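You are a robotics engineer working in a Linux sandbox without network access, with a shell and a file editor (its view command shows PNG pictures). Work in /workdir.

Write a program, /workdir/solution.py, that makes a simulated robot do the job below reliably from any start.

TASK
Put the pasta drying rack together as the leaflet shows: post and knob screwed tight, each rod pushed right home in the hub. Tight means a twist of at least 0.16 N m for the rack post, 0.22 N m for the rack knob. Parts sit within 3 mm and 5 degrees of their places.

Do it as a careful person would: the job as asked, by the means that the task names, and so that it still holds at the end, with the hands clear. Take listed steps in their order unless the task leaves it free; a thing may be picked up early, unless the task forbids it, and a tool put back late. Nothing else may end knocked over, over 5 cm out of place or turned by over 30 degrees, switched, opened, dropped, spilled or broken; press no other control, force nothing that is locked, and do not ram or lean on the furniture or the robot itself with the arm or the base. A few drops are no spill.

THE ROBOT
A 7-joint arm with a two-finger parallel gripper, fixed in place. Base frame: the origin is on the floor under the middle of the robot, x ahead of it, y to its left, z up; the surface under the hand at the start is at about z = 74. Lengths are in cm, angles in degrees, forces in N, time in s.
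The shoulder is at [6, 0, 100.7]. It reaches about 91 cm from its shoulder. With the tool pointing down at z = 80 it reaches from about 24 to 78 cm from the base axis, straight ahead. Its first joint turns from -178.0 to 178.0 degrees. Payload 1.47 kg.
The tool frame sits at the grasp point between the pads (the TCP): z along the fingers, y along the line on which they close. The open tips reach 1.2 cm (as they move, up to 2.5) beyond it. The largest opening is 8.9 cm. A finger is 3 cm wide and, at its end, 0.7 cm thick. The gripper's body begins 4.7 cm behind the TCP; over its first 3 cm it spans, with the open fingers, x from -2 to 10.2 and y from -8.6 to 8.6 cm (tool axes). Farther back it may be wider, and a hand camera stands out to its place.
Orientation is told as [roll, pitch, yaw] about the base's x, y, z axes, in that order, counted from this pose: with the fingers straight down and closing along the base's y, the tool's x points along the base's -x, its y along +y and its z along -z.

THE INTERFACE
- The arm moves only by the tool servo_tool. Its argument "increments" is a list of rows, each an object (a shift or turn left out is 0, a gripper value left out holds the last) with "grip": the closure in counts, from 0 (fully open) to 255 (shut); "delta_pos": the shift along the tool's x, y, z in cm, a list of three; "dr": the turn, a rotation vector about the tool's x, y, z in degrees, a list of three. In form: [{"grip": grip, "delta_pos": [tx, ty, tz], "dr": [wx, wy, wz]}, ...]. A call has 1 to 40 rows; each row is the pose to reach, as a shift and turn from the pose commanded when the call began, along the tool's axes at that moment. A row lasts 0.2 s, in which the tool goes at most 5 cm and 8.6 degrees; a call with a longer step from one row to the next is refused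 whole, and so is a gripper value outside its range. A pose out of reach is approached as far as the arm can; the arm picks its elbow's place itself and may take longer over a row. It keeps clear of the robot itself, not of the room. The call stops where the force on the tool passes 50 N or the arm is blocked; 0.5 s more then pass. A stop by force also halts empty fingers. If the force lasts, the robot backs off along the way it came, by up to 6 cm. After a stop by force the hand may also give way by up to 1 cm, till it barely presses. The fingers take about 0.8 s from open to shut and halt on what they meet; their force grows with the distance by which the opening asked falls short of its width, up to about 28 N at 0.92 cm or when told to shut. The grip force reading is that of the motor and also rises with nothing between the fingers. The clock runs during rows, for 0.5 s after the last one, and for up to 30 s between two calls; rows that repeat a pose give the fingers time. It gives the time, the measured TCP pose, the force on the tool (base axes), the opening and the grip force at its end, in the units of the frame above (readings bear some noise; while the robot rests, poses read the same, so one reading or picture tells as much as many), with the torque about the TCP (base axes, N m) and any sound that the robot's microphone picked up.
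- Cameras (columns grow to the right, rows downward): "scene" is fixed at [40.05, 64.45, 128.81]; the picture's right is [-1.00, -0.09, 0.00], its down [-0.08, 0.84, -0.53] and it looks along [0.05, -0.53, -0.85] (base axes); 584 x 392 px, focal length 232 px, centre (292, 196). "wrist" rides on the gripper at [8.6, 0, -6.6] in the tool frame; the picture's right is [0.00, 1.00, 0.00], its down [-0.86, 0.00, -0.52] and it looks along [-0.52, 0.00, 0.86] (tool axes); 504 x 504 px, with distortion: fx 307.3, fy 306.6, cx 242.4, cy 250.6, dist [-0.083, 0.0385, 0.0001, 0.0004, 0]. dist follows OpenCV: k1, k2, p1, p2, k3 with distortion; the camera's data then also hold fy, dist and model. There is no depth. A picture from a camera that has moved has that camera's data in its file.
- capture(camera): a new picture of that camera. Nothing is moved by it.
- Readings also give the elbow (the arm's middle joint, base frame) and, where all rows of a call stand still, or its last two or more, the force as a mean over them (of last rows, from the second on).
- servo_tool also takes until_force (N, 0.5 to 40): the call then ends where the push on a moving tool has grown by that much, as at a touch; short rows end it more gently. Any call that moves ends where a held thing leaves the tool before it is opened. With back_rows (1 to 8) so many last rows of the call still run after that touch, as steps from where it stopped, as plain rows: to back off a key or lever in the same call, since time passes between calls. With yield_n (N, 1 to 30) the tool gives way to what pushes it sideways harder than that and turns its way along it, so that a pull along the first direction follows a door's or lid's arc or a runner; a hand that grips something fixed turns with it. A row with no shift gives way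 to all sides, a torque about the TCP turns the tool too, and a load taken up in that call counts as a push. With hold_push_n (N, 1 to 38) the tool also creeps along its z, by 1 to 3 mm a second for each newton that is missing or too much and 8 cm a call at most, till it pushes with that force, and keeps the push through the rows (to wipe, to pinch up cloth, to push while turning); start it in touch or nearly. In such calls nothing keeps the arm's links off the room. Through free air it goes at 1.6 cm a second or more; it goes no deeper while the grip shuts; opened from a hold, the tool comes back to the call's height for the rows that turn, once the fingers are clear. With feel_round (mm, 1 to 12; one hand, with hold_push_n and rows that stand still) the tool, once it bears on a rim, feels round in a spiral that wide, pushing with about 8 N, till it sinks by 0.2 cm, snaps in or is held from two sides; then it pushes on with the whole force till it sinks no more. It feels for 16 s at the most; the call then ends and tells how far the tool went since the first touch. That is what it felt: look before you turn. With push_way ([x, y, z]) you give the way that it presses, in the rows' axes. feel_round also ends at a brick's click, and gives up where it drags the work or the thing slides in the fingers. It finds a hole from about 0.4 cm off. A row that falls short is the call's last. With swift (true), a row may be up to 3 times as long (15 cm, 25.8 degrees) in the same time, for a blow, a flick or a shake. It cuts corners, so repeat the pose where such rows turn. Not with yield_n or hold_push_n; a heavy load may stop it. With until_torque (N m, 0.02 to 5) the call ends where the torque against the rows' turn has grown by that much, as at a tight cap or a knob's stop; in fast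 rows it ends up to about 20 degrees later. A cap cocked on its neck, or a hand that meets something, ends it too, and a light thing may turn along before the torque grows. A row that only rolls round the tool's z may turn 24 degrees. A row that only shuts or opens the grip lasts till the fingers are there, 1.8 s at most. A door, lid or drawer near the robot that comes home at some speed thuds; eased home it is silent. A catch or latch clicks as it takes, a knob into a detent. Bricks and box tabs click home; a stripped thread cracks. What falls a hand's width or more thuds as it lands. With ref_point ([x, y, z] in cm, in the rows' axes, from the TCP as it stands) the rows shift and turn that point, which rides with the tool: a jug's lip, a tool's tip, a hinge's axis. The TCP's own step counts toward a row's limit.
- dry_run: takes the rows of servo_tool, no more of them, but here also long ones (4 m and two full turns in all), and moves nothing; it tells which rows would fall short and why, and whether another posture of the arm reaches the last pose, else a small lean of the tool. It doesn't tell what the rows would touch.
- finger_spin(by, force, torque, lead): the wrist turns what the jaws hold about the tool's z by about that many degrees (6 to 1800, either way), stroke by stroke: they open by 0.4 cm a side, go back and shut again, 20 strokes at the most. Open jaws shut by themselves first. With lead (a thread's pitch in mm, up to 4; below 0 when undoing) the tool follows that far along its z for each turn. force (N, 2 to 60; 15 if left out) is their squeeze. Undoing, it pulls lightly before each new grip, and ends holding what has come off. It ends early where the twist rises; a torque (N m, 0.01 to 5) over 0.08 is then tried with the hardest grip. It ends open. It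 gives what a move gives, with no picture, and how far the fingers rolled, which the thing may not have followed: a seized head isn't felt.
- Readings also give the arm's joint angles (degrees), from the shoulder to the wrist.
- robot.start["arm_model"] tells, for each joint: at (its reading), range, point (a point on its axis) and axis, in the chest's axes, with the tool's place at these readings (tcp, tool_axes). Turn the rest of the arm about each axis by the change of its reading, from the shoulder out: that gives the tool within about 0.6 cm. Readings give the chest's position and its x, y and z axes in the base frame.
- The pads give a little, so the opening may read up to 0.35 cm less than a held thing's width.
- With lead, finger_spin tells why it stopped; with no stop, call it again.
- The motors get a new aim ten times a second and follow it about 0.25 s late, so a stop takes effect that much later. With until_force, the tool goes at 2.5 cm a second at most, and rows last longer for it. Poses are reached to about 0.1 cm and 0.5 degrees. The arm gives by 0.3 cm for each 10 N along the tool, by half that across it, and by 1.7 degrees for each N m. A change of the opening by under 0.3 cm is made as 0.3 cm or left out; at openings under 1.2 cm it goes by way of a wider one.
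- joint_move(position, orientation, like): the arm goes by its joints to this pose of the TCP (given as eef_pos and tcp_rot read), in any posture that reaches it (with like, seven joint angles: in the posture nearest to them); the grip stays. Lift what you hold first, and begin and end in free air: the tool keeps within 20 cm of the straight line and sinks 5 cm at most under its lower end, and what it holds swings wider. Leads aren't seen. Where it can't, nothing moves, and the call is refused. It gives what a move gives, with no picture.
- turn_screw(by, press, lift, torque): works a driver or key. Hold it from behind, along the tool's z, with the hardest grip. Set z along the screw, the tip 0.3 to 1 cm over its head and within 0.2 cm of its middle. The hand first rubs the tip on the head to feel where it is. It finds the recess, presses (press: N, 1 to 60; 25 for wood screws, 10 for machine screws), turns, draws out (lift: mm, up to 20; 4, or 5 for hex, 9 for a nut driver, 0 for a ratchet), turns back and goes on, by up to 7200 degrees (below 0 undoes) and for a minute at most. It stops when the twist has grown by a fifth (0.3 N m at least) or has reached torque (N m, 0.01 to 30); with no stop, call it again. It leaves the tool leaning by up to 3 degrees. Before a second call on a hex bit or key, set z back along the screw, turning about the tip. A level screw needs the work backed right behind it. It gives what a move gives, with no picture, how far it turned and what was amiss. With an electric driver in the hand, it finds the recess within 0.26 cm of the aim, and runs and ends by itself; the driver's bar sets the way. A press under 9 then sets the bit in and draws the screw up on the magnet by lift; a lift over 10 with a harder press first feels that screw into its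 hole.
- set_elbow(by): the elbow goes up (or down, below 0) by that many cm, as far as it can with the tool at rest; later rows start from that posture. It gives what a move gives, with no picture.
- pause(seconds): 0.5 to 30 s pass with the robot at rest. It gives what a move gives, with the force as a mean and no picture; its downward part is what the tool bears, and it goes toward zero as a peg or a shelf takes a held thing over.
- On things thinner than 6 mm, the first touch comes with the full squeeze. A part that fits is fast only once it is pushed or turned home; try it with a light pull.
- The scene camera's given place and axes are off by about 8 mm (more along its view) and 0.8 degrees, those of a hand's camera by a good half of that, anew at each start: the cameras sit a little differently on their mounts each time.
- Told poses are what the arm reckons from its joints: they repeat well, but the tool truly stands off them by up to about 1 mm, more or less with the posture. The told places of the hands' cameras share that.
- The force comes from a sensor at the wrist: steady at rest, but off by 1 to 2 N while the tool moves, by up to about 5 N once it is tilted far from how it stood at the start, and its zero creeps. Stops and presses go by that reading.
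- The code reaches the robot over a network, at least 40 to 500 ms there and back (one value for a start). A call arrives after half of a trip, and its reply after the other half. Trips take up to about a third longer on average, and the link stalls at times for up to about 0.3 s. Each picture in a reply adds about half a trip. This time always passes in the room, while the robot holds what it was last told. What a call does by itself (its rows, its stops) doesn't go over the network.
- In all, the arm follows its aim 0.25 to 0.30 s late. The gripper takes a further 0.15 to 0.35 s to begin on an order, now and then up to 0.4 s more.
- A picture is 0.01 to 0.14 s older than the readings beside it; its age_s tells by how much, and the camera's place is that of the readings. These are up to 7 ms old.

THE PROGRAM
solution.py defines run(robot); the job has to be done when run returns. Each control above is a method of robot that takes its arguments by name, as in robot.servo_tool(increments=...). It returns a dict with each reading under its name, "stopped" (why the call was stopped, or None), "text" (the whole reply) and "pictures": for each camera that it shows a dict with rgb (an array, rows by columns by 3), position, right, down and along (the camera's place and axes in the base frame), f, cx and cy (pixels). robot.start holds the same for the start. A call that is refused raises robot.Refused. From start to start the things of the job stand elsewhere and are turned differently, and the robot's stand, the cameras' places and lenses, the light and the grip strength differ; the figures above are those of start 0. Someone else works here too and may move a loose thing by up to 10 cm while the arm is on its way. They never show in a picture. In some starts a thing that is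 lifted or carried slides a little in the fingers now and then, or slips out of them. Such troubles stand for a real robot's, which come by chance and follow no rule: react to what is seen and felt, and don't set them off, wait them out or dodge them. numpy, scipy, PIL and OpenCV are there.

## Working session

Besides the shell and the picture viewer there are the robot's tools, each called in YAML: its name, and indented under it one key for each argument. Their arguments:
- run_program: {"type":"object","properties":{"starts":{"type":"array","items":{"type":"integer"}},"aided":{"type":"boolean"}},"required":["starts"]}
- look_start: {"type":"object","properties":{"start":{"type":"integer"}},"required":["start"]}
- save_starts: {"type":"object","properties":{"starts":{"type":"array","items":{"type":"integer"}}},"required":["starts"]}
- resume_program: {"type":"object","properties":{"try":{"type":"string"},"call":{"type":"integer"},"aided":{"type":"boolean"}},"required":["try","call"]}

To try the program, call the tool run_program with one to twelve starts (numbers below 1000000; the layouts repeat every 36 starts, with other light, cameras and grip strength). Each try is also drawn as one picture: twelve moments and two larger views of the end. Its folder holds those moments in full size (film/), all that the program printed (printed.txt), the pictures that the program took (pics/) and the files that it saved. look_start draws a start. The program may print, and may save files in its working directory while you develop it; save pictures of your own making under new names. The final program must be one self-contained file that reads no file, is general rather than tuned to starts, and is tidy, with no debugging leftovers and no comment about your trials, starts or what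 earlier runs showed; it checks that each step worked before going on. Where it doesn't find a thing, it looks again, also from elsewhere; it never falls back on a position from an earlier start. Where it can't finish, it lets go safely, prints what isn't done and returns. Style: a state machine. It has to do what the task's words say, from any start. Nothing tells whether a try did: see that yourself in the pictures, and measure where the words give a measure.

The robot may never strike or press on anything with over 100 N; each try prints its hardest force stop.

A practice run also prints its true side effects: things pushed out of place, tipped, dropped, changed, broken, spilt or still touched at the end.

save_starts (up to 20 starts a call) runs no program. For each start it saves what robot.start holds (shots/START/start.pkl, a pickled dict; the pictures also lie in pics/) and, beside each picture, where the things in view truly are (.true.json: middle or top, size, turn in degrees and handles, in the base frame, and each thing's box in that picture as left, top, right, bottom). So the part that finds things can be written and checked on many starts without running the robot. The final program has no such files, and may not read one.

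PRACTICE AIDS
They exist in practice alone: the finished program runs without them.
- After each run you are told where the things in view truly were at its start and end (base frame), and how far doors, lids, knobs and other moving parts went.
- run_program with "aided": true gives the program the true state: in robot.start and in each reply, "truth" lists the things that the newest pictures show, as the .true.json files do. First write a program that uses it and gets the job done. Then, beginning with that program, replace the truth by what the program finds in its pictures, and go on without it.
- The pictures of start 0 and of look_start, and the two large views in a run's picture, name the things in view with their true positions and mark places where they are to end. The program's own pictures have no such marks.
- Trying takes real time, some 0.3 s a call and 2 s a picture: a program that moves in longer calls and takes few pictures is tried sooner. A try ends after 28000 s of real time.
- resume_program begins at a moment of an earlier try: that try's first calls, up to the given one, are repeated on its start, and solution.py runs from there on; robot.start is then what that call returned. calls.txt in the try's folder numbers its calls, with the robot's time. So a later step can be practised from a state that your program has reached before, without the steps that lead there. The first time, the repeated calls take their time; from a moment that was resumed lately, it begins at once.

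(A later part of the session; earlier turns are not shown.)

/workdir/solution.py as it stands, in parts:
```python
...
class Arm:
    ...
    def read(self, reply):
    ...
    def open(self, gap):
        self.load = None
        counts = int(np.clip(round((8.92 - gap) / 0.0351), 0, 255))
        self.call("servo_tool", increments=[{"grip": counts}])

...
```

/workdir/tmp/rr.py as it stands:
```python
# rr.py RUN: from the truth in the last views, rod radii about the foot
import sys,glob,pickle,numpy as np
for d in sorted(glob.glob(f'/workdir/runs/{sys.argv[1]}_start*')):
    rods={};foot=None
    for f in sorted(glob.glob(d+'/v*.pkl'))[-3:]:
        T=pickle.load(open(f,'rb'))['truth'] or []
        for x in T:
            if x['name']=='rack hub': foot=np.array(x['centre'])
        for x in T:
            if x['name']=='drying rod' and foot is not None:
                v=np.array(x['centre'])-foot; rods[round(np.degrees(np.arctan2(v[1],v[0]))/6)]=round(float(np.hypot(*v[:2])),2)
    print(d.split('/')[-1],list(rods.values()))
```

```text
                                                                                                                                                                                                                                                                                                                                                                                                                                                                                                                                                                                                                                                                                                                                                                                                                                                                                                                                                                                                                                                                                                                                                                                                                                                                                                                                                                                            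                                                                                                                                                                                                                                                                                                                                                                                                                                                                                                                                                                                                                                                                                                                                                                                                                                                                                                                                                                                                                                                                                                                                                            
END setbacks 1 stack 3 rods 6 t=830 cpu=48

start 138: the program ran to its end; ended at 806 s after 330 calls; force stops 0; side effects: none; picture: runs/032_start138/film.png
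truly, at the start (base frame, cm): marble foot middle [56.1, 11.4, 76.5], turned 45.0 degrees; rack hub middle [44.4, -27.2, 77.1], turned -175.0 degrees; drying rod middle [38.7, 53.9, 76.6], turned 101.0 degrees; drying rod middle [39.5, 50.0, 76.6], turned 101.0 degrees; drying rod middle [40.3, 46.1, 76.6], turned 101.0 degrees; drying rod middle [41.1, 42.2, 76.6], turned 101.0 degrees; drying rod middle [41.9, 38.2, 76.6], turned 101.0 degrees; drying rod middle [42.7, 34.3, 76.6], turned 101.0 degrees; rack post middle [56.7, -20.6, 76.4], turned 137.0 degrees; rack knob middle [48.5, -6.8, 75.8], turned 112.0 degrees; rod board middle [40.7, 44.2, 75.3], turned -79.0 degrees
truly, at the end (base frame, cm): marble foot middle [56.1, 11.4, 76.5], turned 45.0 degrees; rack hub middle [56.1, 11.4, 97.8], turned -131.0 degrees; drying rod middle [52.9, 20.8, 96.6], turned -153.0 degrees; drying rod middle [46.4, 13.3, 96.7], turned -98.0 degrees; drying rod middle [62.6, 18.9, 96.6], turned 147.0 degrees; drying rod middle [49.6, 3.9, 96.6], turned -33.0 degrees; drying rod middle [65.8, 9.4, 96.6], turned 87.0 degrees; drying rod middle [59.2, 2.0, 96.6], turned 27.0 degrees; rack post middle [56.1, 11.4, 89.4], turned -51.0 degrees; rack knob middle [56.1, 11.4, 101.8], turned 139.0 degrees
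                                                                                                                                                                                                                                                                                                                                                                                                                                                                                                                                                                                                                                                                                                                                                                                                                                                                                                                                                                                                                                                                                                                                                                                                                                                                                                                                                                                                                                                                                                                                                                                                                                                                                                                                                                                                                                                                                                                                                                                                                                                                                                                                                                                                                                                                                                                                                                                                                                                                                                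                                                        
END setbacks 0 stack 3 rods 6 t=805 cpu=35

start 139: the program ran to its end; ended at 749 s after 325 calls; force stops 0; side effects: none; picture: runs/032_start139/film.png
truly, at the start (base frame, cm): marble foot middle [51.4, -1.2, 76.5], turned 178.0 degrees; rack hub middle [48.5, -28.4, 77.1], turned -62.0 degrees; drying rod middle [54.4, 36.3, 76.6], turned 67.0 degrees; drying rod middle [52.9, 32.6, 76.6], turned 67.0 degrees; drying rod middle [51.3, 28.9, 76.6], turned 67.0 degrees; drying rod middle [49.8, 25.2, 76.6], turned 67.0 degrees; drying rod middle [48.2, 21.6, 76.6], turned 67.0 degrees; drying rod middle [46.7, 17.9, 76.6], turned 67.0 degrees; rack post middle [63.2, -21.8, 76.3], turned -45.0 degrees; rack knob middle [36.0, -23.2, 76.7], turned -8.0 degrees; rod board middle [50.6, 27.2, 75.3], turned -113.0 degrees; hub board middle [47.8, -24.0, 75.9], turned -91.0 degrees; pasta rack leaflet middle [81.9, 13.5, 87.3], turned -91.0 degrees
truly, at the end (base frame, cm): marble foot middle [51.4, -1.2, 76.5], turned 178.0 degrees; rack hub middle [51.4, -1.2, 97.8], turned -30.0 degrees; drying rod middle [51.5, 8.7, 96.6], turned -172.0 degrees; drying rod middle [42.9, 3.8, 96.6], turned -112.0 degrees; drying rod middle [60.1, 3.6, 96.6], turned 128.0 degrees; drying rod middle [42.7, -6.0, 96.7], turned -48.0 degrees; drying rod middle [60.0, -6.3, 96.6], turned 68.0 degrees; drying rod middle [51.3, -11.2, 96.6], turned 8.0 degrees; rack post middle [51.4, -1.2, 89.4], turned 56.0 degrees; rack knob middle [51.4, -1.2, 101.8], turned 27.0 degrees
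                                                                                                                                                                                                                                                                                                                                                                                                                                                                                                                                                                                                                                                                                                                                                                                                                                                                                                                                                                                                                                                                                                                                                                                                                                                                                                                                                                                                                                                                                                                                                                                                                                                                                                                                                                                                                                                                                                                                                                                                                                                                                                                                                                                                                                                                                                                                                                                                                                                                                                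                                                        
END setbacks 0 stack 3 rods 6 t=749 cpu=34

start 140: the program ran to its end; ended at 853 s after 340 calls; force stops 0; side effects: none; picture: runs/032_start140/film.png
truly, at the start (base frame, cm): marble foot middle [58.6, 8.8, 76.5], turned 35.0 degrees; rack hub middle [58.5, -17.2, 76.9], turned -64.0 degrees; drying rod middle [59.4, 48.5, 76.6], turned 109.0 degrees; drying rod middle [60.8, 44.7, 76.6], turned 109.0 degrees; drying rod middle [62.1, 40.9, 76.6], turned 109.0 degrees; drying rod middle [63.4, 37.1, 76.6], turned 109.0 degrees; drying rod middle [64.7, 33.3, 76.6], turned 109.0 degrees; drying rod middle [66.0, 29.6, 76.6], turned 109.0 degrees; rack post middle [67.7, -14.8, 76.1], turned 135.0 degrees; rack knob middle [45.8, -27.3, 76.7], turned -110.0 degrees; hub board middle [57.3, -24.7, 75.9], turned -95.0 degrees
truly, at the end (base frame, cm): marble foot middle [63.7, 14.2, 76.5], turned 35.0 degrees; rack hub middle [63.7, 14.2, 97.8], turned -142.0 degrees; drying rod middle [62.4, 24.0, 96.6], turned -163.0 degrees; drying rod middle [71.7, 20.1, 96.6], turned 135.0 degrees; drying rod middle [54.6, 18.0, 96.6], turned -104.0 degrees; drying rod middle [72.9, 10.3, 96.7], turned 69.0 degrees; drying rod middle [55.7, 8.3, 96.6], turned -46.0 degrees; drying rod middle [65.1, 4.3, 96.6], turned 16.0 degrees; rack post middle [63.7, 14.2, 89.4], turned -47.0 degrees; rack knob middle [63.7, 14.2, 101.8], turned -79.0 degrees
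                                                                                                                                                                                                                                                                                                                                                                                                                                                                                                                                                                                                                                                                                                                                                                                                                                                                                                                                                                                                                                                                                                                                                                                                                                                                                                                                                                                                                                                                                                                                                                                                                                                                                                                                                                                                                                                                                                                                                                                                                                                                                                                                                                                                                                                                                                                                                                                                                                                                                                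                                                        
END setbacks 1 stack 3 rods 6 t=852 cpu=35

start 141: the program ran to its end; ended at 739 s after 315 calls; force stops 0; side effects: none; picture: runs/032_start141/film.png
truly, at the start (base frame, cm): marble foot middle [50.5, 8.2, 76.5], turned -24.0 degrees; rack hub middle [50.8, -29.0, 77.1], turned -177.0 degrees; drying rod middle [52.6, 47.8, 76.6], turned 117.0 degrees; drying rod middle [54.4, 44.2, 76.6], turned 117.0 degrees; drying rod middle [56.2, 40.7, 76.6], turned 117.0 degrees; drying rod middle [58.0, 37.1, 76.6], turned 117.0 degrees; drying rod middle [59.8, 33.5, 76.6], turned 117.0 degrees; drying rod middle [61.7, 30.0, 76.6], turned 117.0 degrees; rack post middle [67.2, -20.5, 76.4], turned 129.0 degrees; rack knob middle [38.4, -17.9, 75.8], turned -88.0 degrees
truly, at the end (base frame, cm): marble foot middle [50.5, 8.2, 76.5], turned -24.0 degrees; rack hub middle [50.5, 8.2, 97.8], turned -141.0 degrees; drying rod middle [49.0, 18.0, 96.6], turned -163.0 degrees; drying rod middle [58.1, 14.5, 96.6], turned 138.0 degrees; drying rod middle [41.2, 11.8, 96.6], turned -102.0 degrees; drying rod middle [59.7, 4.6, 96.6], turned 77.0 degrees; drying rod middle [52.0, -1.6, 96.6], turned 17.0 degrees; drying rod middle [42.7, 2.1, 96.6], turned -44.0 degrees; rack post middle [50.5, 8.2, 89.4], turned 71.0 degrees; rack knob middle [50.5, 8.2, 101.8], turned -56.0 degrees
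                                                                                                                                                                                                                                                                                                                                                                                                                                                                                                                                                                                                                                                                                                                                                                                                                                                                                                                                                                                                                                                                                                                                                                                                                                                                                                                                                                                                                                                                                                                                                                                                                                                                                                                                                                                                                                                                                                                                                                                                                                                                                                                                                                                                                                                                                                                                                                                                                                                                                                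                                                        
END setbacks 0 stack 3 rods 6 t=739 cpu=35

start 142: the program ran to its end; ended at 878 s after 362 calls; force stops 0; side effects: none; picture: runs/032_start142/film.png
truly, at the start (base frame, cm): marble foot middle [55.2, 10.4, 76.5], turned -25.0 degrees; rack hub middle [51.4, -19.1, 77.1], turned 67.0 degrees; drying rod middle [43.5, 51.2, 76.6], turned 122.0 degrees; drying rod middle [45.6, 47.8, 76.6], turned 122.0 degrees; drying rod middle [47.7, 44.4, 76.6], turned 122.0 degrees; drying rod middle [49.8, 41.0, 76.6], turned 122.0 degrees; drying rod middle [51.9, 37.6, 76.6], turned 122.0 degrees; drying rod middle [54.0, 34.2, 76.6], turned 122.0 degrees; rack post middle [62.7, -7.8, 75.5], turned 40.0 degrees; rack knob middle [42.0, -6.9, 75.8], turned 93.0 degrees
truly, at the end (base frame, cm): marble foot middle [55.2, 10.4, 76.5], turned -25.0 degrees; rack hub middle [55.1, 10.4, 97.8], turned 111.0 degrees; drying rod middle [51.5, 19.6, 96.6], turned -150.0 degrees; drying rod middle [61.3, 18.2, 96.6], turned 150.0 degrees; drying rod middle [45.3, 12.0, 96.6], turned -91.0 degrees; drying rod middle [64.9, 9.0, 96.6], turned 90.0 degrees; drying rod middle [48.9, 2.6, 96.6], turned -30.0 degrees; drying rod middle [58.7, 1.1, 96.6], turned 29.0 degrees; rack post middle [55.2, 10.4, 89.4], turned 22.0 degrees; rack knob middle [55.2, 10.4, 101.8], turned -135.0 degrees
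                                                                                                                                                                                                                                                                                                                                                                                                                                                                                                                                                                                                                                                                                                                                                                                                                                                                                                                                                                                                                                                                                                                                                                                                                                                                                                                                                                                                                                                                                                                                                                                                                                                                                                                                                                                                                                                                                                                                                                                                                                                                                                                                                                                                                                                                                                                                                                                                                                                                                                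                                                        
END setbacks 0 stack 3 rods 6 t=878 cpu=43

start 143: the program ran to its end; ended at 759 s after 313 calls; force stops 0; side effects: none; picture: runs/032_start143/film.png
truly, at the start (base frame, cm): marble foot middle [49.5, 10.4, 76.5], turned 18.0 degrees; rack hub middle [51.9, -11.6, 76.8], turned 121.0 degrees; drying rod middle [55.6, 52.8, 76.6], turned 85.0 degrees; drying rod middle [55.3, 48.8, 76.6], turned 85.0 degrees; drying rod middle [55.0, 44.8, 76.6], turned 85.0 degrees; drying rod middle [54.6, 40.8, 76.6], turned 85.0 degrees; drying rod middle [54.3, 36.9, 76.6], turned 85.0 degrees; drying rod middle [54.0, 32.9, 76.6], turned 85.0 degrees; rack post middle [71.5, -19.0, 75.9], turned 55.0 degrees; rack knob middle [41.0, -15.4, 76.7], turned 28.0 degrees; hub board middle [53.4, -19.9, 75.9], turned -88.0 degrees
truly, at the end (base frame, cm): marble foot middle [49.5, 10.4, 76.5], turned 18.0 degrees; rack hub middle [49.5, 10.4, 97.8], turned -136.0 degrees; drying rod middle [47.1, 20.0, 96.6], turned -158.0 degrees; drying rod middle [56.6, 17.3, 96.6], turned 143.0 degrees; drying rod middle [39.9, 13.1, 96.6], turned -98.0 degrees; drying rod middle [59.0, 7.6, 96.6], turned 83.0 degrees; drying rod middle [42.2, 3.6, 96.6], turned -39.0 degrees; drying rod middle [51.8, 0.7, 96.6], turned 22.0 degrees; rack post middle [49.5, 10.4, 89.4], turned -52.0 degrees; rack knob middle [49.5, 10.4, 101.8], turned 60.0 degrees
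                                                                                                                                                                                                                                                                                                                                                                                                                                                                                                                                                                                                                                                                                                                                                                                                                                                                                                                                                                                                                                                                                                                                                                                                                                                                                                                                                                                                                                                                                                                                                                                                                                                                                                                                                                                                                                                                                                                                                                                                                                                                                                                                                                                                                                                                                                                                                                                                                                                                                                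                                                        
END setbacks 0 stack 3 rods 6 t=758 cpu=38

start 144: the program ran to its end; ended at 781 s after 324 calls; force stops 0; side effects: none; picture: runs/032_start144/film.png
truly, at the start (base frame, cm): marble foot middle [52.8, 21.2, 76.5], turned -163.0 degrees; rack hub middle [50.9, -22.0, 77.1], turned -126.0 degrees; drying rod middle [47.1, 59.3, 76.6], turned 119.0 degrees; drying rod middle [49.1, 55.8, 76.6], turned 119.0 degrees; drying rod middle [51.0, 52.3, 76.6], turned 119.0 degrees; drying rod middle [53.0, 48.8, 76.6], turned 119.0 degrees; drying rod middle [54.9, 45.3, 76.6], turned 119.0 degrees; drying rod middle [56.9, 41.8, 76.6], turned 119.0 degrees; rack post middle [65.5, -5.0, 75.9], turned 55.0 degrees; rack knob middle [40.6, -22.0, 76.7], turned 129.0 degrees; rod board middle [52.0, 50.6, 75.3], turned -61.0 degrees
truly, at the end (base frame, cm): marble foot middle [52.8, 21.2, 76.5], turned -163.0 degrees; rack hub middle [52.8, 21.3, 97.8], turned -65.0 degrees; drying rod middle [48.7, 30.3, 96.6], turned -147.0 degrees; drying rod middle [58.5, 29.4, 96.6], turned 153.0 degrees; drying rod middle [42.9, 22.1, 96.6], turned -86.0 degrees; drying rod middle [62.7, 20.2, 96.6], turned 92.0 degrees; drying rod middle [56.9, 12.2, 96.6], turned 33.0 degrees; drying rod middle [46.9, 13.3, 96.6], turned -28.0 degrees; rack post middle [52.8, 21.2, 89.4], turned -46.0 degrees; rack knob middle [52.8, 21.2, 101.8], turned -175.0 degrees
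                                                                                                                                                                                                                                                                                                                                                                                                                                                                                                                                                                                                                                                                                                                                                                                                                                                                                                                                                                                                                                                                                                                                                                                                                                                                                                                                                                                                                                                                                                                                                                                                                                                                                                                                                                                                                                                                                                                                                                                                                                                                                                                                                                                                                                                                                                                                                                                                                                                                                                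                                                        
END setbacks 0 stack 3 rods 6 t=780 cpu=37

start 145: the program ran to its end; ended at 771 s after 310 calls; force stops 0; side effects: none; picture: runs/032_start145/film.png
truly, at the start (base frame, cm): marble foot middle [44.7, 4.0, 76.5], turned -46.0 degrees; rack hub middle [48.3, -16.4, 77.1], turned 66.0 degrees; drying rod middle [51.3, 45.4, 76.6], turned 58.0 degrees; drying rod middle [49.2, 42.0, 76.6], turned 58.0 degrees; drying rod middle [47.0, 38.7, 76.6], turned 58.0 degrees; drying rod middle [44.9, 35.3, 76.6], turned 58.0 degrees; drying rod middle [42.8, 31.9, 76.6], turned 58.0 degrees; drying rod middle [40.6, 28.5, 76.6], turned 58.0 degrees; rack post middle [65.4, -8.6, 75.5], turned -46.0 degrees; rack knob middle [35.3, -18.9, 76.7], turned -29.0 degrees; rod board middle [46.0, 37.0, 75.3], turned -122.0 degrees
truly, at the end (base frame, cm): marble foot middle [44.7, 4.0, 76.5], turned -46.0 degrees; rack hub middle [44.7, 4.0, 97.8], turned 82.0 degrees; drying rod middle [46.0, 13.9, 96.6], turned -178.0 degrees; drying rod middle [36.9, 10.1, 96.6], turned -119.0 degrees; drying rod middle [53.9, 7.8, 96.6], turned 121.0 degrees; drying rod middle [35.5, 0.5, 96.7], turned 104.0 degrees; drying rod middle [52.6, -2.0, 96.6], turned 61.0 degrees; drying rod middle [43.4, -5.8, 96.6], turned 1.0 degrees; rack post middle [44.7, 4.0, 89.4], turned -57.0 degrees; rack knob middle [44.7, 4.0, 101.8], turned -1.0 degrees
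                                                                                                                                                                                                                                                                                                                                                                                                                                                                                                                                                                                                                                                                                                                                                                                                                                                                                                                                                                                                                                                                                                                                                                                                                                                                                                                                                                                                                                                                                                                                                                                                                                                                                                                                                                                                                                                                                                                                                                                                                                                                                                                                                                                                                                                                                                                                                                                                                                                                                                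                                                        
END setbacks 0 stack 3 rods 6 t=771 cpu=37

start 146: the program ran to its end; ended at 768 s after 327 calls; force stops 0; side effects: none; picture: runs/032_start146/film.png
truly, at the start (base frame, cm): marble foot middle [48.2, -2.1, 76.5], turned -94.0 degrees; rack hub middle [41.4, -21.4, 77.1], turned -41.0 degrees; drying rod middle [44.8, 40.7, 76.6], turned 75.0 degrees; drying rod middle [43.7, 36.9, 76.6], turned 75.0 degrees; drying rod middle [42.6, 33.0, 76.6], turned 75.0 degrees; drying rod middle [41.6, 29.2, 76.6], turned 75.0 degrees; drying rod middle [40.5, 25.3, 76.6], turned 75.0 degrees; drying rod middle [39.4, 21.5, 76.6], turned 75.0 degrees; rack post middle [55.0, -25.8, 75.5], turned 95.0 degrees; rack knob middle [25.1, -32.8, 75.8], turned 106.0 degrees; rod board middle [42.1, 31.2, 75.3], turned -105.0 degrees; pasta rack leaflet middle [72.5, -2.7, 87.3], turned -80.0 degrees
truly, at the end (base frame, cm): marble foot middle [48.2, -2.1, 76.5], turned -94.0 degrees; rack hub middle [48.2, -2.2, 97.8], turned -12.0 degrees; drying rod middle [45.2, 7.3, 96.6], turned -153.0 degrees; drying rod middle [54.8, 5.2, 96.6], turned 147.0 degrees; drying rod middle [38.5, 0.0, 96.7], turned -101.0 degrees; drying rod middle [57.9, -4.2, 96.6], turned 86.0 degrees; drying rod middle [41.3, -9.3, 96.6], turned -36.0 degrees; drying rod middle [51.2, -11.6, 96.6], turned 27.0 degrees; rack post middle [48.2, -2.1, 89.4], turned -59.0 degrees; rack knob middle [48.2, -2.1, 101.8], turned -157.0 degrees
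                                                                                                                                                                                                                                                                                                                                                                                                                                                                                                                                                                                                                                                                                                                                                                                                                                                                                                                                                                                                                                                                                                                                                                                                                                                                                                                                                                                                                                                                                                                                                                                                                                                                                                                                                                                                                                                                                                                                                                                                                                                                                                                                                                                                                                                                                                                                                                                                                                                                                                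                                                        
END setbacks 0 stack 3 rods 6 t=768 cpu=37
```

```bash
cd /workdir && ls; cat tmp/s2.sh; wc -l src/*; diff -r src tmp/src_031 && echo same
```

```text
pics
runs
shots
solution.py
src
start0
tmp
#!/bin/bash
python3 /workdir/tmp/sm.py "$@" | grep -v "on purpose" | cut -c1-120 | awk '{k=$0; sub(/\[[A-Z_0-9]+\]/,"",k); if(k==p){n++} else {if(n)print "      (+"n")"; n=0; print}; p=k} END{if(n)print "      (+"n")"}'
   191 src/a_geom.py
   173 src/b_things.py
   241 src/c_see.py
   217 src/d_survey.py
   163 src/e_arm.py
    25 src/ex1.py
    25 src/ex10.py
     8 src/ex11.py
    20 src/ex2.py
    19 src/ex3.py
    14 src/ex4.py
    13 src/ex5.py
    13 src/ex6.py
    24 src/ex7.py
    26 src/ex8.py
    16 src/ex9.py
    41 src/ex_arm.py
   224 src/f_plan.py
   489 src/g_job.py
    58 src/lib0.py
    96 src/z_debug.py
  2096 total
same
```

```bash
cd /workdir && bash tmp/s2.sh 032 2>&1 | tail -80; python3 tmp/rr.py 032 2>&1 | tail -30
```

```text
032_start135 ['END setbacks 2 stack 3 rods 6 t=868 cpu=52'] DONE
  [CALIBR13] the views of the foot don't agree
  [LOCATE103] posture [-35.   0.   0. 134.  29.  42.  88.] -> [-8.9, 0.4, -25.4, 134.1, 28.9, 42.4, 88.3]
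  [PICK108] the hub has left the fingers
  [MOUNT355] load moved [-0.58 -0.01  0.66] 0.1 deg
032_start136 ['END setbacks 0 stack 3 rods 6 t=788 cpu=42'] DONE
032_start137 ['END setbacks 1 stack 3 rods 6 t=830 cpu=48'] DONE
  [PICK27] the post isn't where it was seen
  [MOUNT206] load moved [0.1  0.02 0.83] 0.5 deg
032_start138 ['END setbacks 0 stack 3 rods 6 t=805 cpu=35'] DONE
  [MOUNT36] pushed post short 0.76 x2
032_start139 ['END setbacks 0 stack 3 rods 6 t=749 cpu=34'] DONE
  [MOUNT273] pushed rod short 2.33 x2
032_start140 ['END setbacks 1 stack 3 rods 6 t=852 cpu=35'] DONE
  [CALIBR13] the views of the foot don't agree
032_start141 ['END setbacks 0 stack 3 rods 6 t=739 cpu=35'] DONE
032_start142 ['END setbacks 0 stack 3 rods 6 t=878 cpu=43'] DONE
  [LOCATE98] plan aside grip [1.64 0.   0.96] lean 115 open 5.0 cost 1.2 3.0 0.3 [ -68  
  [LOCATE124] plan aside grip [1.38 0.   4.14] lean 40 open 5.0 cost 1.1 2.0 1.3 [ -81   
032_start143 ['END setbacks 0 stack 3 rods 6 t=758 cpu=38'] DONE
032_start144 ['END setbacks 0 stack 3 rods 6 t=780 cpu=37'] DONE
032_start145 ['END setbacks 0 stack 3 rods 6 t=771 cpu=37'] DONE
032_start146 ['END setbacks 0 stack 3 rods 6 t=768 cpu=37'] DONE
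  [MOUNT253] pushed rod short 2.43 x2
032_start135 [9.87, 9.9, 9.9, 9.93, 10.0, 9.94]
032_start136 [9.94, 9.9, 9.93, 9.9, 9.96, 9.93]
032_start137 [9.93, 9.93, 9.84, 9.89, 9.9, 9.93]
032_start138 [9.93, 9.88, 9.92, 9.92, 9.9, 9.9]
032_start139 [9.9, 9.86, 9.94, 9.94, 10.0, 10.0]
032_start140 [9.89, 9.94, 9.86, 9.99, 9.94, 10.0]
032_start141 [9.91, 9.87, 9.97, 9.88, 9.91, 9.9]
032_start142 [9.88, 9.96, 9.93, 9.9, 9.96, 9.97]
032_start143 [9.9, 9.9, 9.97, 9.9, 9.98, 9.97]
032_start144 [9.89, 9.9, 9.93, 9.96, 9.98, 9.94]
032_start145 [9.98, 9.9, 9.95, 9.84, 9.92, 9.89]
032_start146 [9.96, 9.92, 9.95, 9.9, 9.9, 9.87]
```

```bash
cd /workdir && cat src/[a-h]_*.py > solution.py && ls src/[a-h]_*.py && wc solution.py && python3 -c "import ast;ast.parse(open('solution.py').read())" && sed -n 1,400p solution.py
```

```text
src/a_geom.py
src/b_things.py
src/c_see.py
src/d_survey.py
src/e_arm.py
src/f_plan.py
src/g_job.py
 1698  9952 81440 solution.py
"""Puts the pasta drying rack together: the post on the foot, then the hub, the knob and six rods.

The hand camera finds the things, and each is measured by fitting the outline of its shape to the
pictures. Job is the state machine. A step that doesn't work raises Setback, after which the hand
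is freed, the table is surveyed anew and the work goes on from what is then seen.

Lengths are in cm, angles in degrees, and places in the base frame unless said otherwise.
"""
from collections import Counter
from contextlib import suppress
from dataclasses import dataclass
from enum import Enum, auto
from functools import cache
from itertools import product

import cv2
import numpy as np
from scipy.ndimage import correlate1d, gaussian_filter1d
from scipy.sparse.csgraph import dijkstra
from scipy.spatial.transform import Rotation

UP = np.array([0.0, 0.0, 1.0])
TOOL_DOWN = np.diag([-1.0, 1.0, -1.0])


def unit(v):
    v = np.asarray(v, float)
    return v / np.maximum(np.linalg.norm(v, axis=-1, keepdims=True), 1e-12)


def norm(v):
    return np.linalg.norm(v, axis=-1)


def heading(degrees):
    a = np.radians(degrees)
    return np.stack([np.cos(a), np.sin(a), 0 * a], axis=-1)


def bearing(v):
    return float(np.degrees(np.arctan2(v[1], v[0])))


def angle_between(a, b):
    return float(np.degrees(np.arccos(np.clip(unit(a) @ unit(b), -1, 1))))


def rotation(vector):
    return Rotation.from_rotvec(np.array(vector, float), degrees=True).as_matrix()


def rotation_vector(matrix):
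    return Rotation.from_matrix(matrix).as_rotvec(degrees=True)


def swing(a, b):
    """The least rotation that takes direction a to direction b."""
    return rotation(unit(np.cross(a, b)) * angle_between(a, b))


def axes(z, x=(1.0, 0.13, 0.07)):
    """Axes with the given z and with x as near to the given one as can be."""
    z, x = unit(z), np.asarray(x, float)
    x = unit(x - z * (x @ z))
    return np.column_stack([x, np.cross(z, x), z])


class Pose:
    """A place p with axes R."""

    def __init__(self, p=(0, 0, 0), R=np.eye(3)):
        self.p, self.R = np.array(p, float), np.array(R, float)
        self.x, self.y, self.z = self.R.T

    def __matmul__(self, other):
        return Pose(self.p + self.R @ other.p, self.R @ other.R)

    def __call__(self, points):
        return np.asarray(points, float) @ self.R.T + self.p

    def local(self, points):
        return (np.asarray(points, float) - self.p) @ self.R

    def inverse(self):
        return Pose(-self.p @ self.R, self.R.T)

    def shifted(self, shift):
        return Pose(self.p + shift, self.R)

    def turned(self, R, about=None):
        about = self.p if about is None else about
        return Pose(about + R @ (self.p - about), R @ self.R)

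    def gap_to(self, other):
        return norm(other.p - self.p), norm(rotation_vector(self.R.T @ other.R))

    def steps_to(self, other, shift, turn):
        """Poses along the straight way to other, at most shift and turn apart."""
        w = rotation_vector(self.R.T @ other.R)
        n = max(1, int(np.ceil(max(norm(other.p - self.p) / shift, norm(w) / turn))))
        return [Pose(self.p + (other.p - self.p) * k / n, self.R @ rotation(w * k / n))
                for k in range(1, n + 1)]


class Kinematics:
    """Forward and inverse kinematics of the arm, for many postures at once."""
    MAST = np.array([-11.5, 17.0])
    EASY = np.array([[-100, -27, -30, 48, -110, 20, -120], [100, 75, 30, 138, 110, 110, 120]])
    LIMITS = np.array([[-165, -52, -100, 31, -165, -10, -160], [165, 100, 100, 158, 165, 130, 160]])

    def __init__(self, start):
        model = start["arm_model"]
        chest = np.array(start["chest position"], float)
        self.at = np.array(model["at"], float)
        self.points = np.array(model["point"], float) + chest
        self.axes = unit(model["axis"])
        self.tcp = np.array(model["tcp"], float) + chest
        self.tool = Rotation.from_matrix(np.array(model["tool_axes"], float).T).as_matrix()
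        self.cross = np.array([np.cross(a, np.eye(3)).T for a in self.axes])
        self.shoulder = self.points[1]

    def forward(self, q):
        """Tool places, tool axes, joint points and joint axes for postures q."""
        turn = np.radians(np.atleast_2d(q) - self.at)[:, :, None, None]
        R = np.tile(np.eye(3), (len(turn), 1, 1))
        t = np.zeros((len(turn), 3))
        points, directions = [], []
        for j, K in enumerate(self.cross):
            points.append(R @ self.points[j] + t)
            directions.append(R @ self.axes[j])
            R = R @ (np.eye(3) + np.sin(turn[:, j]) * K + (1 - np.cos(turn[:, j])) * (K @ K))
            t = points[-1] - R @ self.points[j]
        return R @ self.tcp + t, R @ self.tool, np.stack(points, 1), np.stack(directions, 1)

    def inverse(self, poses, seeds, rounds=30):
        """Postures near the seeds that reach the poses, and the strain of each."""
        p, R = np.array([pose.p for pose in poses]), np.array([pose.R for pose in poses])
        q = np.array(seeds, float)
        facing = self.forward(q)[1].transpose(0, 2, 1) @ R
        q[:, 6] += np.degrees(np.arctan2(facing[:, 1, 0] - facing[:, 0, 1], facing[:, 0, 0] + facing[:, 1, 1]))
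        ease = np.array([1, 1, 0.35, 1, 1, 1, 1.0])
        reached = np.zeros(len(q), bool)
        for _ in range(rounds):
            pending = np.flatnonzero(~reached)
            if not len(pending):
                break
            at, facing, points, directions = self.forward(q[pending])
            twist = Rotation.from_matrix(R[pending] @ facing.transpose(0, 2, 1)).as_rotvec()
            error = np.hstack([(p[pending] - at) / 30, twist])
            reached[pending] = norm(error) < 1e-3
            J = np.concatenate([np.cross(directions, at[:, None] - points) / 30, directions], 2)
            J = J.transpose(0, 2, 1) * ease
            damping = (1e-4 + 0.05 * (error ** 2).sum(1))[:, None, None] * np.eye(6)
            Jt = J.transpose(0, 2, 1)
            step = (Jt @ np.linalg.solve(J @ Jt + damping, error[:, :, None]))[:, :, 0] * ease
            q[pending] += np.degrees(step / np.maximum(1, np.abs(step).max(1, keepdims=True) / 0.5))
            q[:, 3] = np.clip(q[:, 3], 25, 175)
        q = (q + 180) % 360 - 180
        return q, np.where(reached, self.strain(q), np.inf)

    def mast_room(self, q):
        """How far the upper arm stays from the mast on the robot's stand."""
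        return norm(self.forward(q)[2][:, 2:4, :2] - self.MAST).min(1)

    def strain(self, q):
        """A cost that grows as the arm leaves its easy range, and is infinite past its limits."""
        over = np.maximum((self.EASY[0] - q) / (self.EASY[0] - self.LIMITS[0]),
                          (q - self.EASY[1]) / (self.LIMITS[1] - self.EASY[1]))
        over = np.column_stack([over, (18 - self.mast_room(q)) / 6])
        strain = 2 * (np.maximum(over, 0) ** 2).sum(1) + np.abs(q[:, 2]) / 100 + np.abs(q[:, 6]) / 600
        return np.where(over.max(1) > 1, np.inf, strain)

    def postures(self, poses):
        """The easiest posture for each pose, and its strain."""
        wrists = ((0, 0, 75), (0, 75, 60), (0, -75, 60), (40, 0, 75), (-40, 0, 75))
        seeds = [[bearing(pose.p - 20 * pose.z - self.shoulder), 5, j3, 90, j5, j6, 0]
                 for pose in poses for j3, j5, j6 in wrists]
        q, strain = self.inverse([pose for pose in poses for _ in wrists], seeds)
        best = np.argmin(strain.reshape(len(poses), -1), axis=1) + np.arange(len(poses)) * len(wrists)
        return q[best], strain[best]

    def pose(self, q):
        p, R = self.forward(q)[:2]
        return Pose(p[0], R[0])

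    def balls(self, q, carried):
        """Centres and radii of balls that fill the forearm and what it carries (tool frame)."""
        p, R, points, directions = self.forward(q)
        forearm = points[:, 5:6] - directions[:, 4:5] * np.array([0, 9, 18, 27])[:, None]
        hand = p[:, None] + carried[:, :3] @ R.transpose(0, 2, 1)
        return np.concatenate([forearm, hand], 1), np.r_[8.0, 6.5, 6.0, 6.0, carried[:, 3]]


TABLE = 74.0
BOARD = TABLE + 0.9


@dataclass(eq=False)
class Shape:
    """A turned part: drums (low, high, radius, rounding) along its z, from its underside."""
    name: str
    drums: tuple
    wooden: bool = True

    def __post_init__(self):
        self.length = max(drum[1] for drum in self.drums)
        self.radius = max(drum[2] for drum in self.drums)


FOOT = Shape("foot", ((0, 3.5, 9.0, 0.3), (3.5, 5.0, 0.4, 0.05)), wooden=False)
POST = Shape("post", ((0, 18.0, 1.5, 0.12), (17, 22.25, 0.7, 0.1), (22, 23.6, 0.38, 0.05)))
HUB = Shape("hub", ((0, 2.6, 4.19, 0.16), (2, 4.42, 1.95, 0.22)))
KNOB = Shape("knob", ((0, 2, 1.2, 0.14), (1.46, 3.53, 1.7, 0.67)))
ROD = Shape("rod", ((0, 17.0, 0.5, 0.1),))
CUP = Shape("cup", ((0, 3.0, 2.5, 0.05),), wooden=False)
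SHOULDER = Shape("shoulder", ((0, 40.0, 8.0, 4.0),), wooden=False)


class Thing:
    """A shape in a pose; support tells how much of its outline the pictures bore out."""

    def __init__(self, shape, pose, support=0.0):
        self.shape, self.pose, self.support = shape, pose, support
        self.middle = pose.p + pose.z * shape.length / 2
        self.bound = np.hypot(shape.length / 2, shape.radius)

    @classmethod
    def around(cls, shape, middle, axis=UP):
        return cls(shape, Pose(middle - unit(axis) * shape.length / 2, axes(axis)))

    def carried(self, frame):
        return Thing(self.shape, frame @ self.pose, self.support)

    def flipped(self):
        """The thing turned end for end, with its widest drum where it is now."""
        low, high, _, _ = max(self.shape.drums, key=lambda drum: drum[2])
        return Thing(self.shape, self.pose @ Pose(UP * (low + high), np.diag([1.0, -1.0, -1.0])))

    def distance(self, points):
        local = self.pose.local(points)
        r, h = np.hypot(local[..., 0], local[..., 1]), local[..., 2]
        nearest = np.inf
        for low, high, radius, rounding in self.shape.drums:
            a = r - radius + rounding
            b = np.abs(h - (low + high) / 2) - (high - low) / 2 + rounding
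            gap = np.hypot(np.maximum(a, 0), np.maximum(b, 0)) + np.minimum(np.maximum(a, b), 0)
            nearest = np.minimum(nearest, gap - rounding)
        return nearest

    def lowest(self):
        slope = self.pose.z[2]
        return self.pose.p[2] + min(
            min((low + rounding) * slope, (high - rounding) * slope) - rounding
            - (radius - rounding) * np.sqrt(max(0, 1 - slope ** 2))
            for low, high, radius, rounding in self.shape.drums)

    def resting(self, level):
        return Thing(self.shape, self.pose.shifted(UP * (level - self.lowest())))

    def settled(self):
        """The thing set plumb, or level on the table or a board, where it is so but for a hair."""
        axis, slope = self.pose.z, np.degrees(np.arcsin(abs(self.pose.z[2]) - 1e-9))
        if slope > 87:
            return Thing.around(self.shape, self.middle, UP * axis[2])
        level = Thing.around(self.shape, self.middle, axis * [1, 1, 0])
        floors = [floor for floor in (TABLE, BOARD) if slope < 1.8 and abs(level.lowest() - floor) < 0.3]
        return level.resting(floors[0]) if floors else self

    def balls(self):
        """Balls (x, y, z, radius) that fill the thing."""
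        rows = []
        for low, high, radius, _ in self.shape.drums:
            r = min(radius, (high - low) / 2)
            ring = heading(np.arange(0, 360, 36)) * (radius - r) if radius > r else np.zeros((1, 3))
            for h in np.linspace(low + r, high - r, int((high - low) / max(r, 1.0))):
                rows += [[*point, r] for point in self.pose(ring + UP * h)]
        return np.array(rows)

    def outline(self, eye, spacing):
        """Points of the drums' outlines as seen from eye, their tangents and outward normals."""
        eye = self.pose.local(eye)
        away, toward = np.hypot(eye[0], eye[1]), bearing(eye)
        parts = []
        for low, high, radius, rounding in self.shape.drums:
            r, low, high = radius - rounding, low + rounding, high - rounding
            out = heading(np.linspace(0, 360, max(24, int(6.3 * radius / spacing)), endpoint=False))
            for h, side in ((low, -1), (high, 1)):
                rim = out[(out @ eye > r) != (side * (eye[2] - h) > 0)]
                parts.append((rim * r + UP * h, np.cross(UP, rim), rim + UP * side, rounding))
            if away > r:
                h = np.arange(low + spacing / 2, high, spacing)[:, None]
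                for side in heading(toward + np.degrees(np.arccos(r / away)) * np.array([1, -1])):
                    parts.append((side * r + UP * h, UP + 0 * h, side + 0 * h, rounding))
        points, tangents, outward = (np.vstack([part[k] for part in parts]) for k in range(3))
        normals = unit(np.cross(tangents, points - eye))
        normals *= np.sign((normals * outward).sum(1))[:, None]
        points += normals * np.concatenate([[part[3]] * len(part[0]) for part in parts])[:, None]
        return self.pose(points), tangents @ self.pose.R.T, normals @ self.pose.R.T


class Box:
    def __init__(self, frame, low, high):
        low, high = np.array(low, float), np.array(high, float)
        self.pose, self.half = frame @ Pose((low + high) / 2), np.abs(high - low) / 2
        self.middle, self.bound = self.pose.p, norm(self.half)

    def distance(self, points):
        d = np.abs(self.pose.local(points)) - self.half
        return norm(np.maximum(d, 0)) + np.minimum(d.max(-1), 0)


class Leaflet:
    """A card on an easel; its pose is the middle of its lower edge, with x pointing behind it."""
    WIDTH, DEPTH, HEIGHT, LEAN = 42.0, 19.3, 26.5, 29.0

    def __init__(self, pose):
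        self.pose, self.middle, self.bound = pose, pose([10, 0, 12]), 27.0

    def distance(self, points):
        x, y, z = np.moveaxis(self.pose.local(points), -1, 0)
        cos, sin, _ = heading(self.LEAN)
        sides = [z * sin - x * cos, x - self.DEPTH, z - self.HEIGHT, np.abs(y) - self.WIDTH / 2]
        return np.maximum.reduce(sides) - 0.6


def tip_depth(gap):
    """How far the finger tips stand beyond the TCP at an opening."""
    return np.sqrt(5.5 ** 2 - (gap / 2 - 0.895) ** 2) - 3.0


def finger_boxes(tool, gap):
    tip, y = tip_depth(gap), gap / 2
    boxes = [Box(tool, (-2, -7, -9), (2.2, 7, -4.2))]
    for side in (-1, 1):
        boxes += [Box(tool, (-1.5, side * y, tip), (1.5, side * (y + 0.7), tip - 1.9)),
                  Box(tool, (-1.5, side * y, tip - 1.9), (1.5, side * (y + 1.4), tip - 4.0)),
                  Box(tool, (-1.8, side * (y + 0.3), tip - 4.0), (1.8, side * (y + 2.2), tip - 7))]
    return boxes


def hand_balls(gap):
    """Balls (x, y, z, radius) that fill the hand, its camera and the wrist, in the tool frame."""
    tip, y = tip_depth(gap), gap / 2
    rows = [[9, 0, -7.3, 3.5], [5.5, 0, -10.5, 3.5], [0, 0, -10.8, 4.6], [0, 0, -14, 5],
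            [0, 0, -18, 5.5], [0, 0, -22, 6]]
    rows += [[0, across, -6.9, 2.4] for across in (-3.6, -1.2, 1.2, 3.6)]
    for side in (-1, 1):
        rows += [[x, side * (y + 0.35), tip - back, 0.35]
                 for x in (-1.2, -0.4, 0.4, 1.2) for back in (0.3, 1.2)]
        rows += [[x, side * (y + 0.7), tip - back, 0.7] for x in (-0.9, 0, 0.9) for back in (2.5, 3.6)]
        rows += [[x, side * (y + out), tip - back, 1.0]
                 for x in (-0.8, 0.8) for out, back in ((1.1, 4.6), (2.6, 6.1))]
    return np.array(rows)


def clearance(points, radii, bodies):
    """The least gap between balls (points [..., n, 3]) and the table or the bodies."""
    gap = (points[..., 2] - TABLE - radii).min(-1)
    flat = points.reshape(-1, 3)
    low, high = flat.min(0), flat.max(0)
    for body in bodies:
        if norm(body.middle - np.clip(body.middle, low, high)) < body.bound + 10:
            gap = np.minimum(gap, (body.distance(points) - radii).min(-1))
    return gap


MOUNT = Pose([8.62, 0, -6.55], axes([-0.517, 0, 0.856], [0, 1, 0]))


def ramp(values, low, high):
    return np.clip((values - low) / (high - low), 0, 1)


class Camera:
    """What holds for all pictures of the hand camera: its error on the mount and colour cast."""

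    def __init__(self):
        self.error = Pose()
        self.cast = np.zeros(3, np.float32)


class View:
    """A picture of the hand camera."""

    def __init__(self, camera, picture, tool, gap):
        self.camera, self.lens, self.gap = camera, picture, gap
        self.rgb = np.asarray(picture["rgb"], np.float32)
        facing = axes(picture["along"], picture["right"])
        self.tool = Pose(tool.p, facing @ MOUNT.R.T)
        self.fingers = finger_boxes(self.tool, gap)

    @property
    def pose(self):
        return self.tool @ MOUNT @ self.camera.error

    def project(self, points):
        local = self.pose.local(points)
        depth = np.maximum(local[..., 2], 0.1)
        x, y = np.clip(local[..., 0] / depth, -2, 2), np.clip(local[..., 1] / depth, -2, 2)
        k1, k2, p1, p2 = self.lens["dist"][:4]
```

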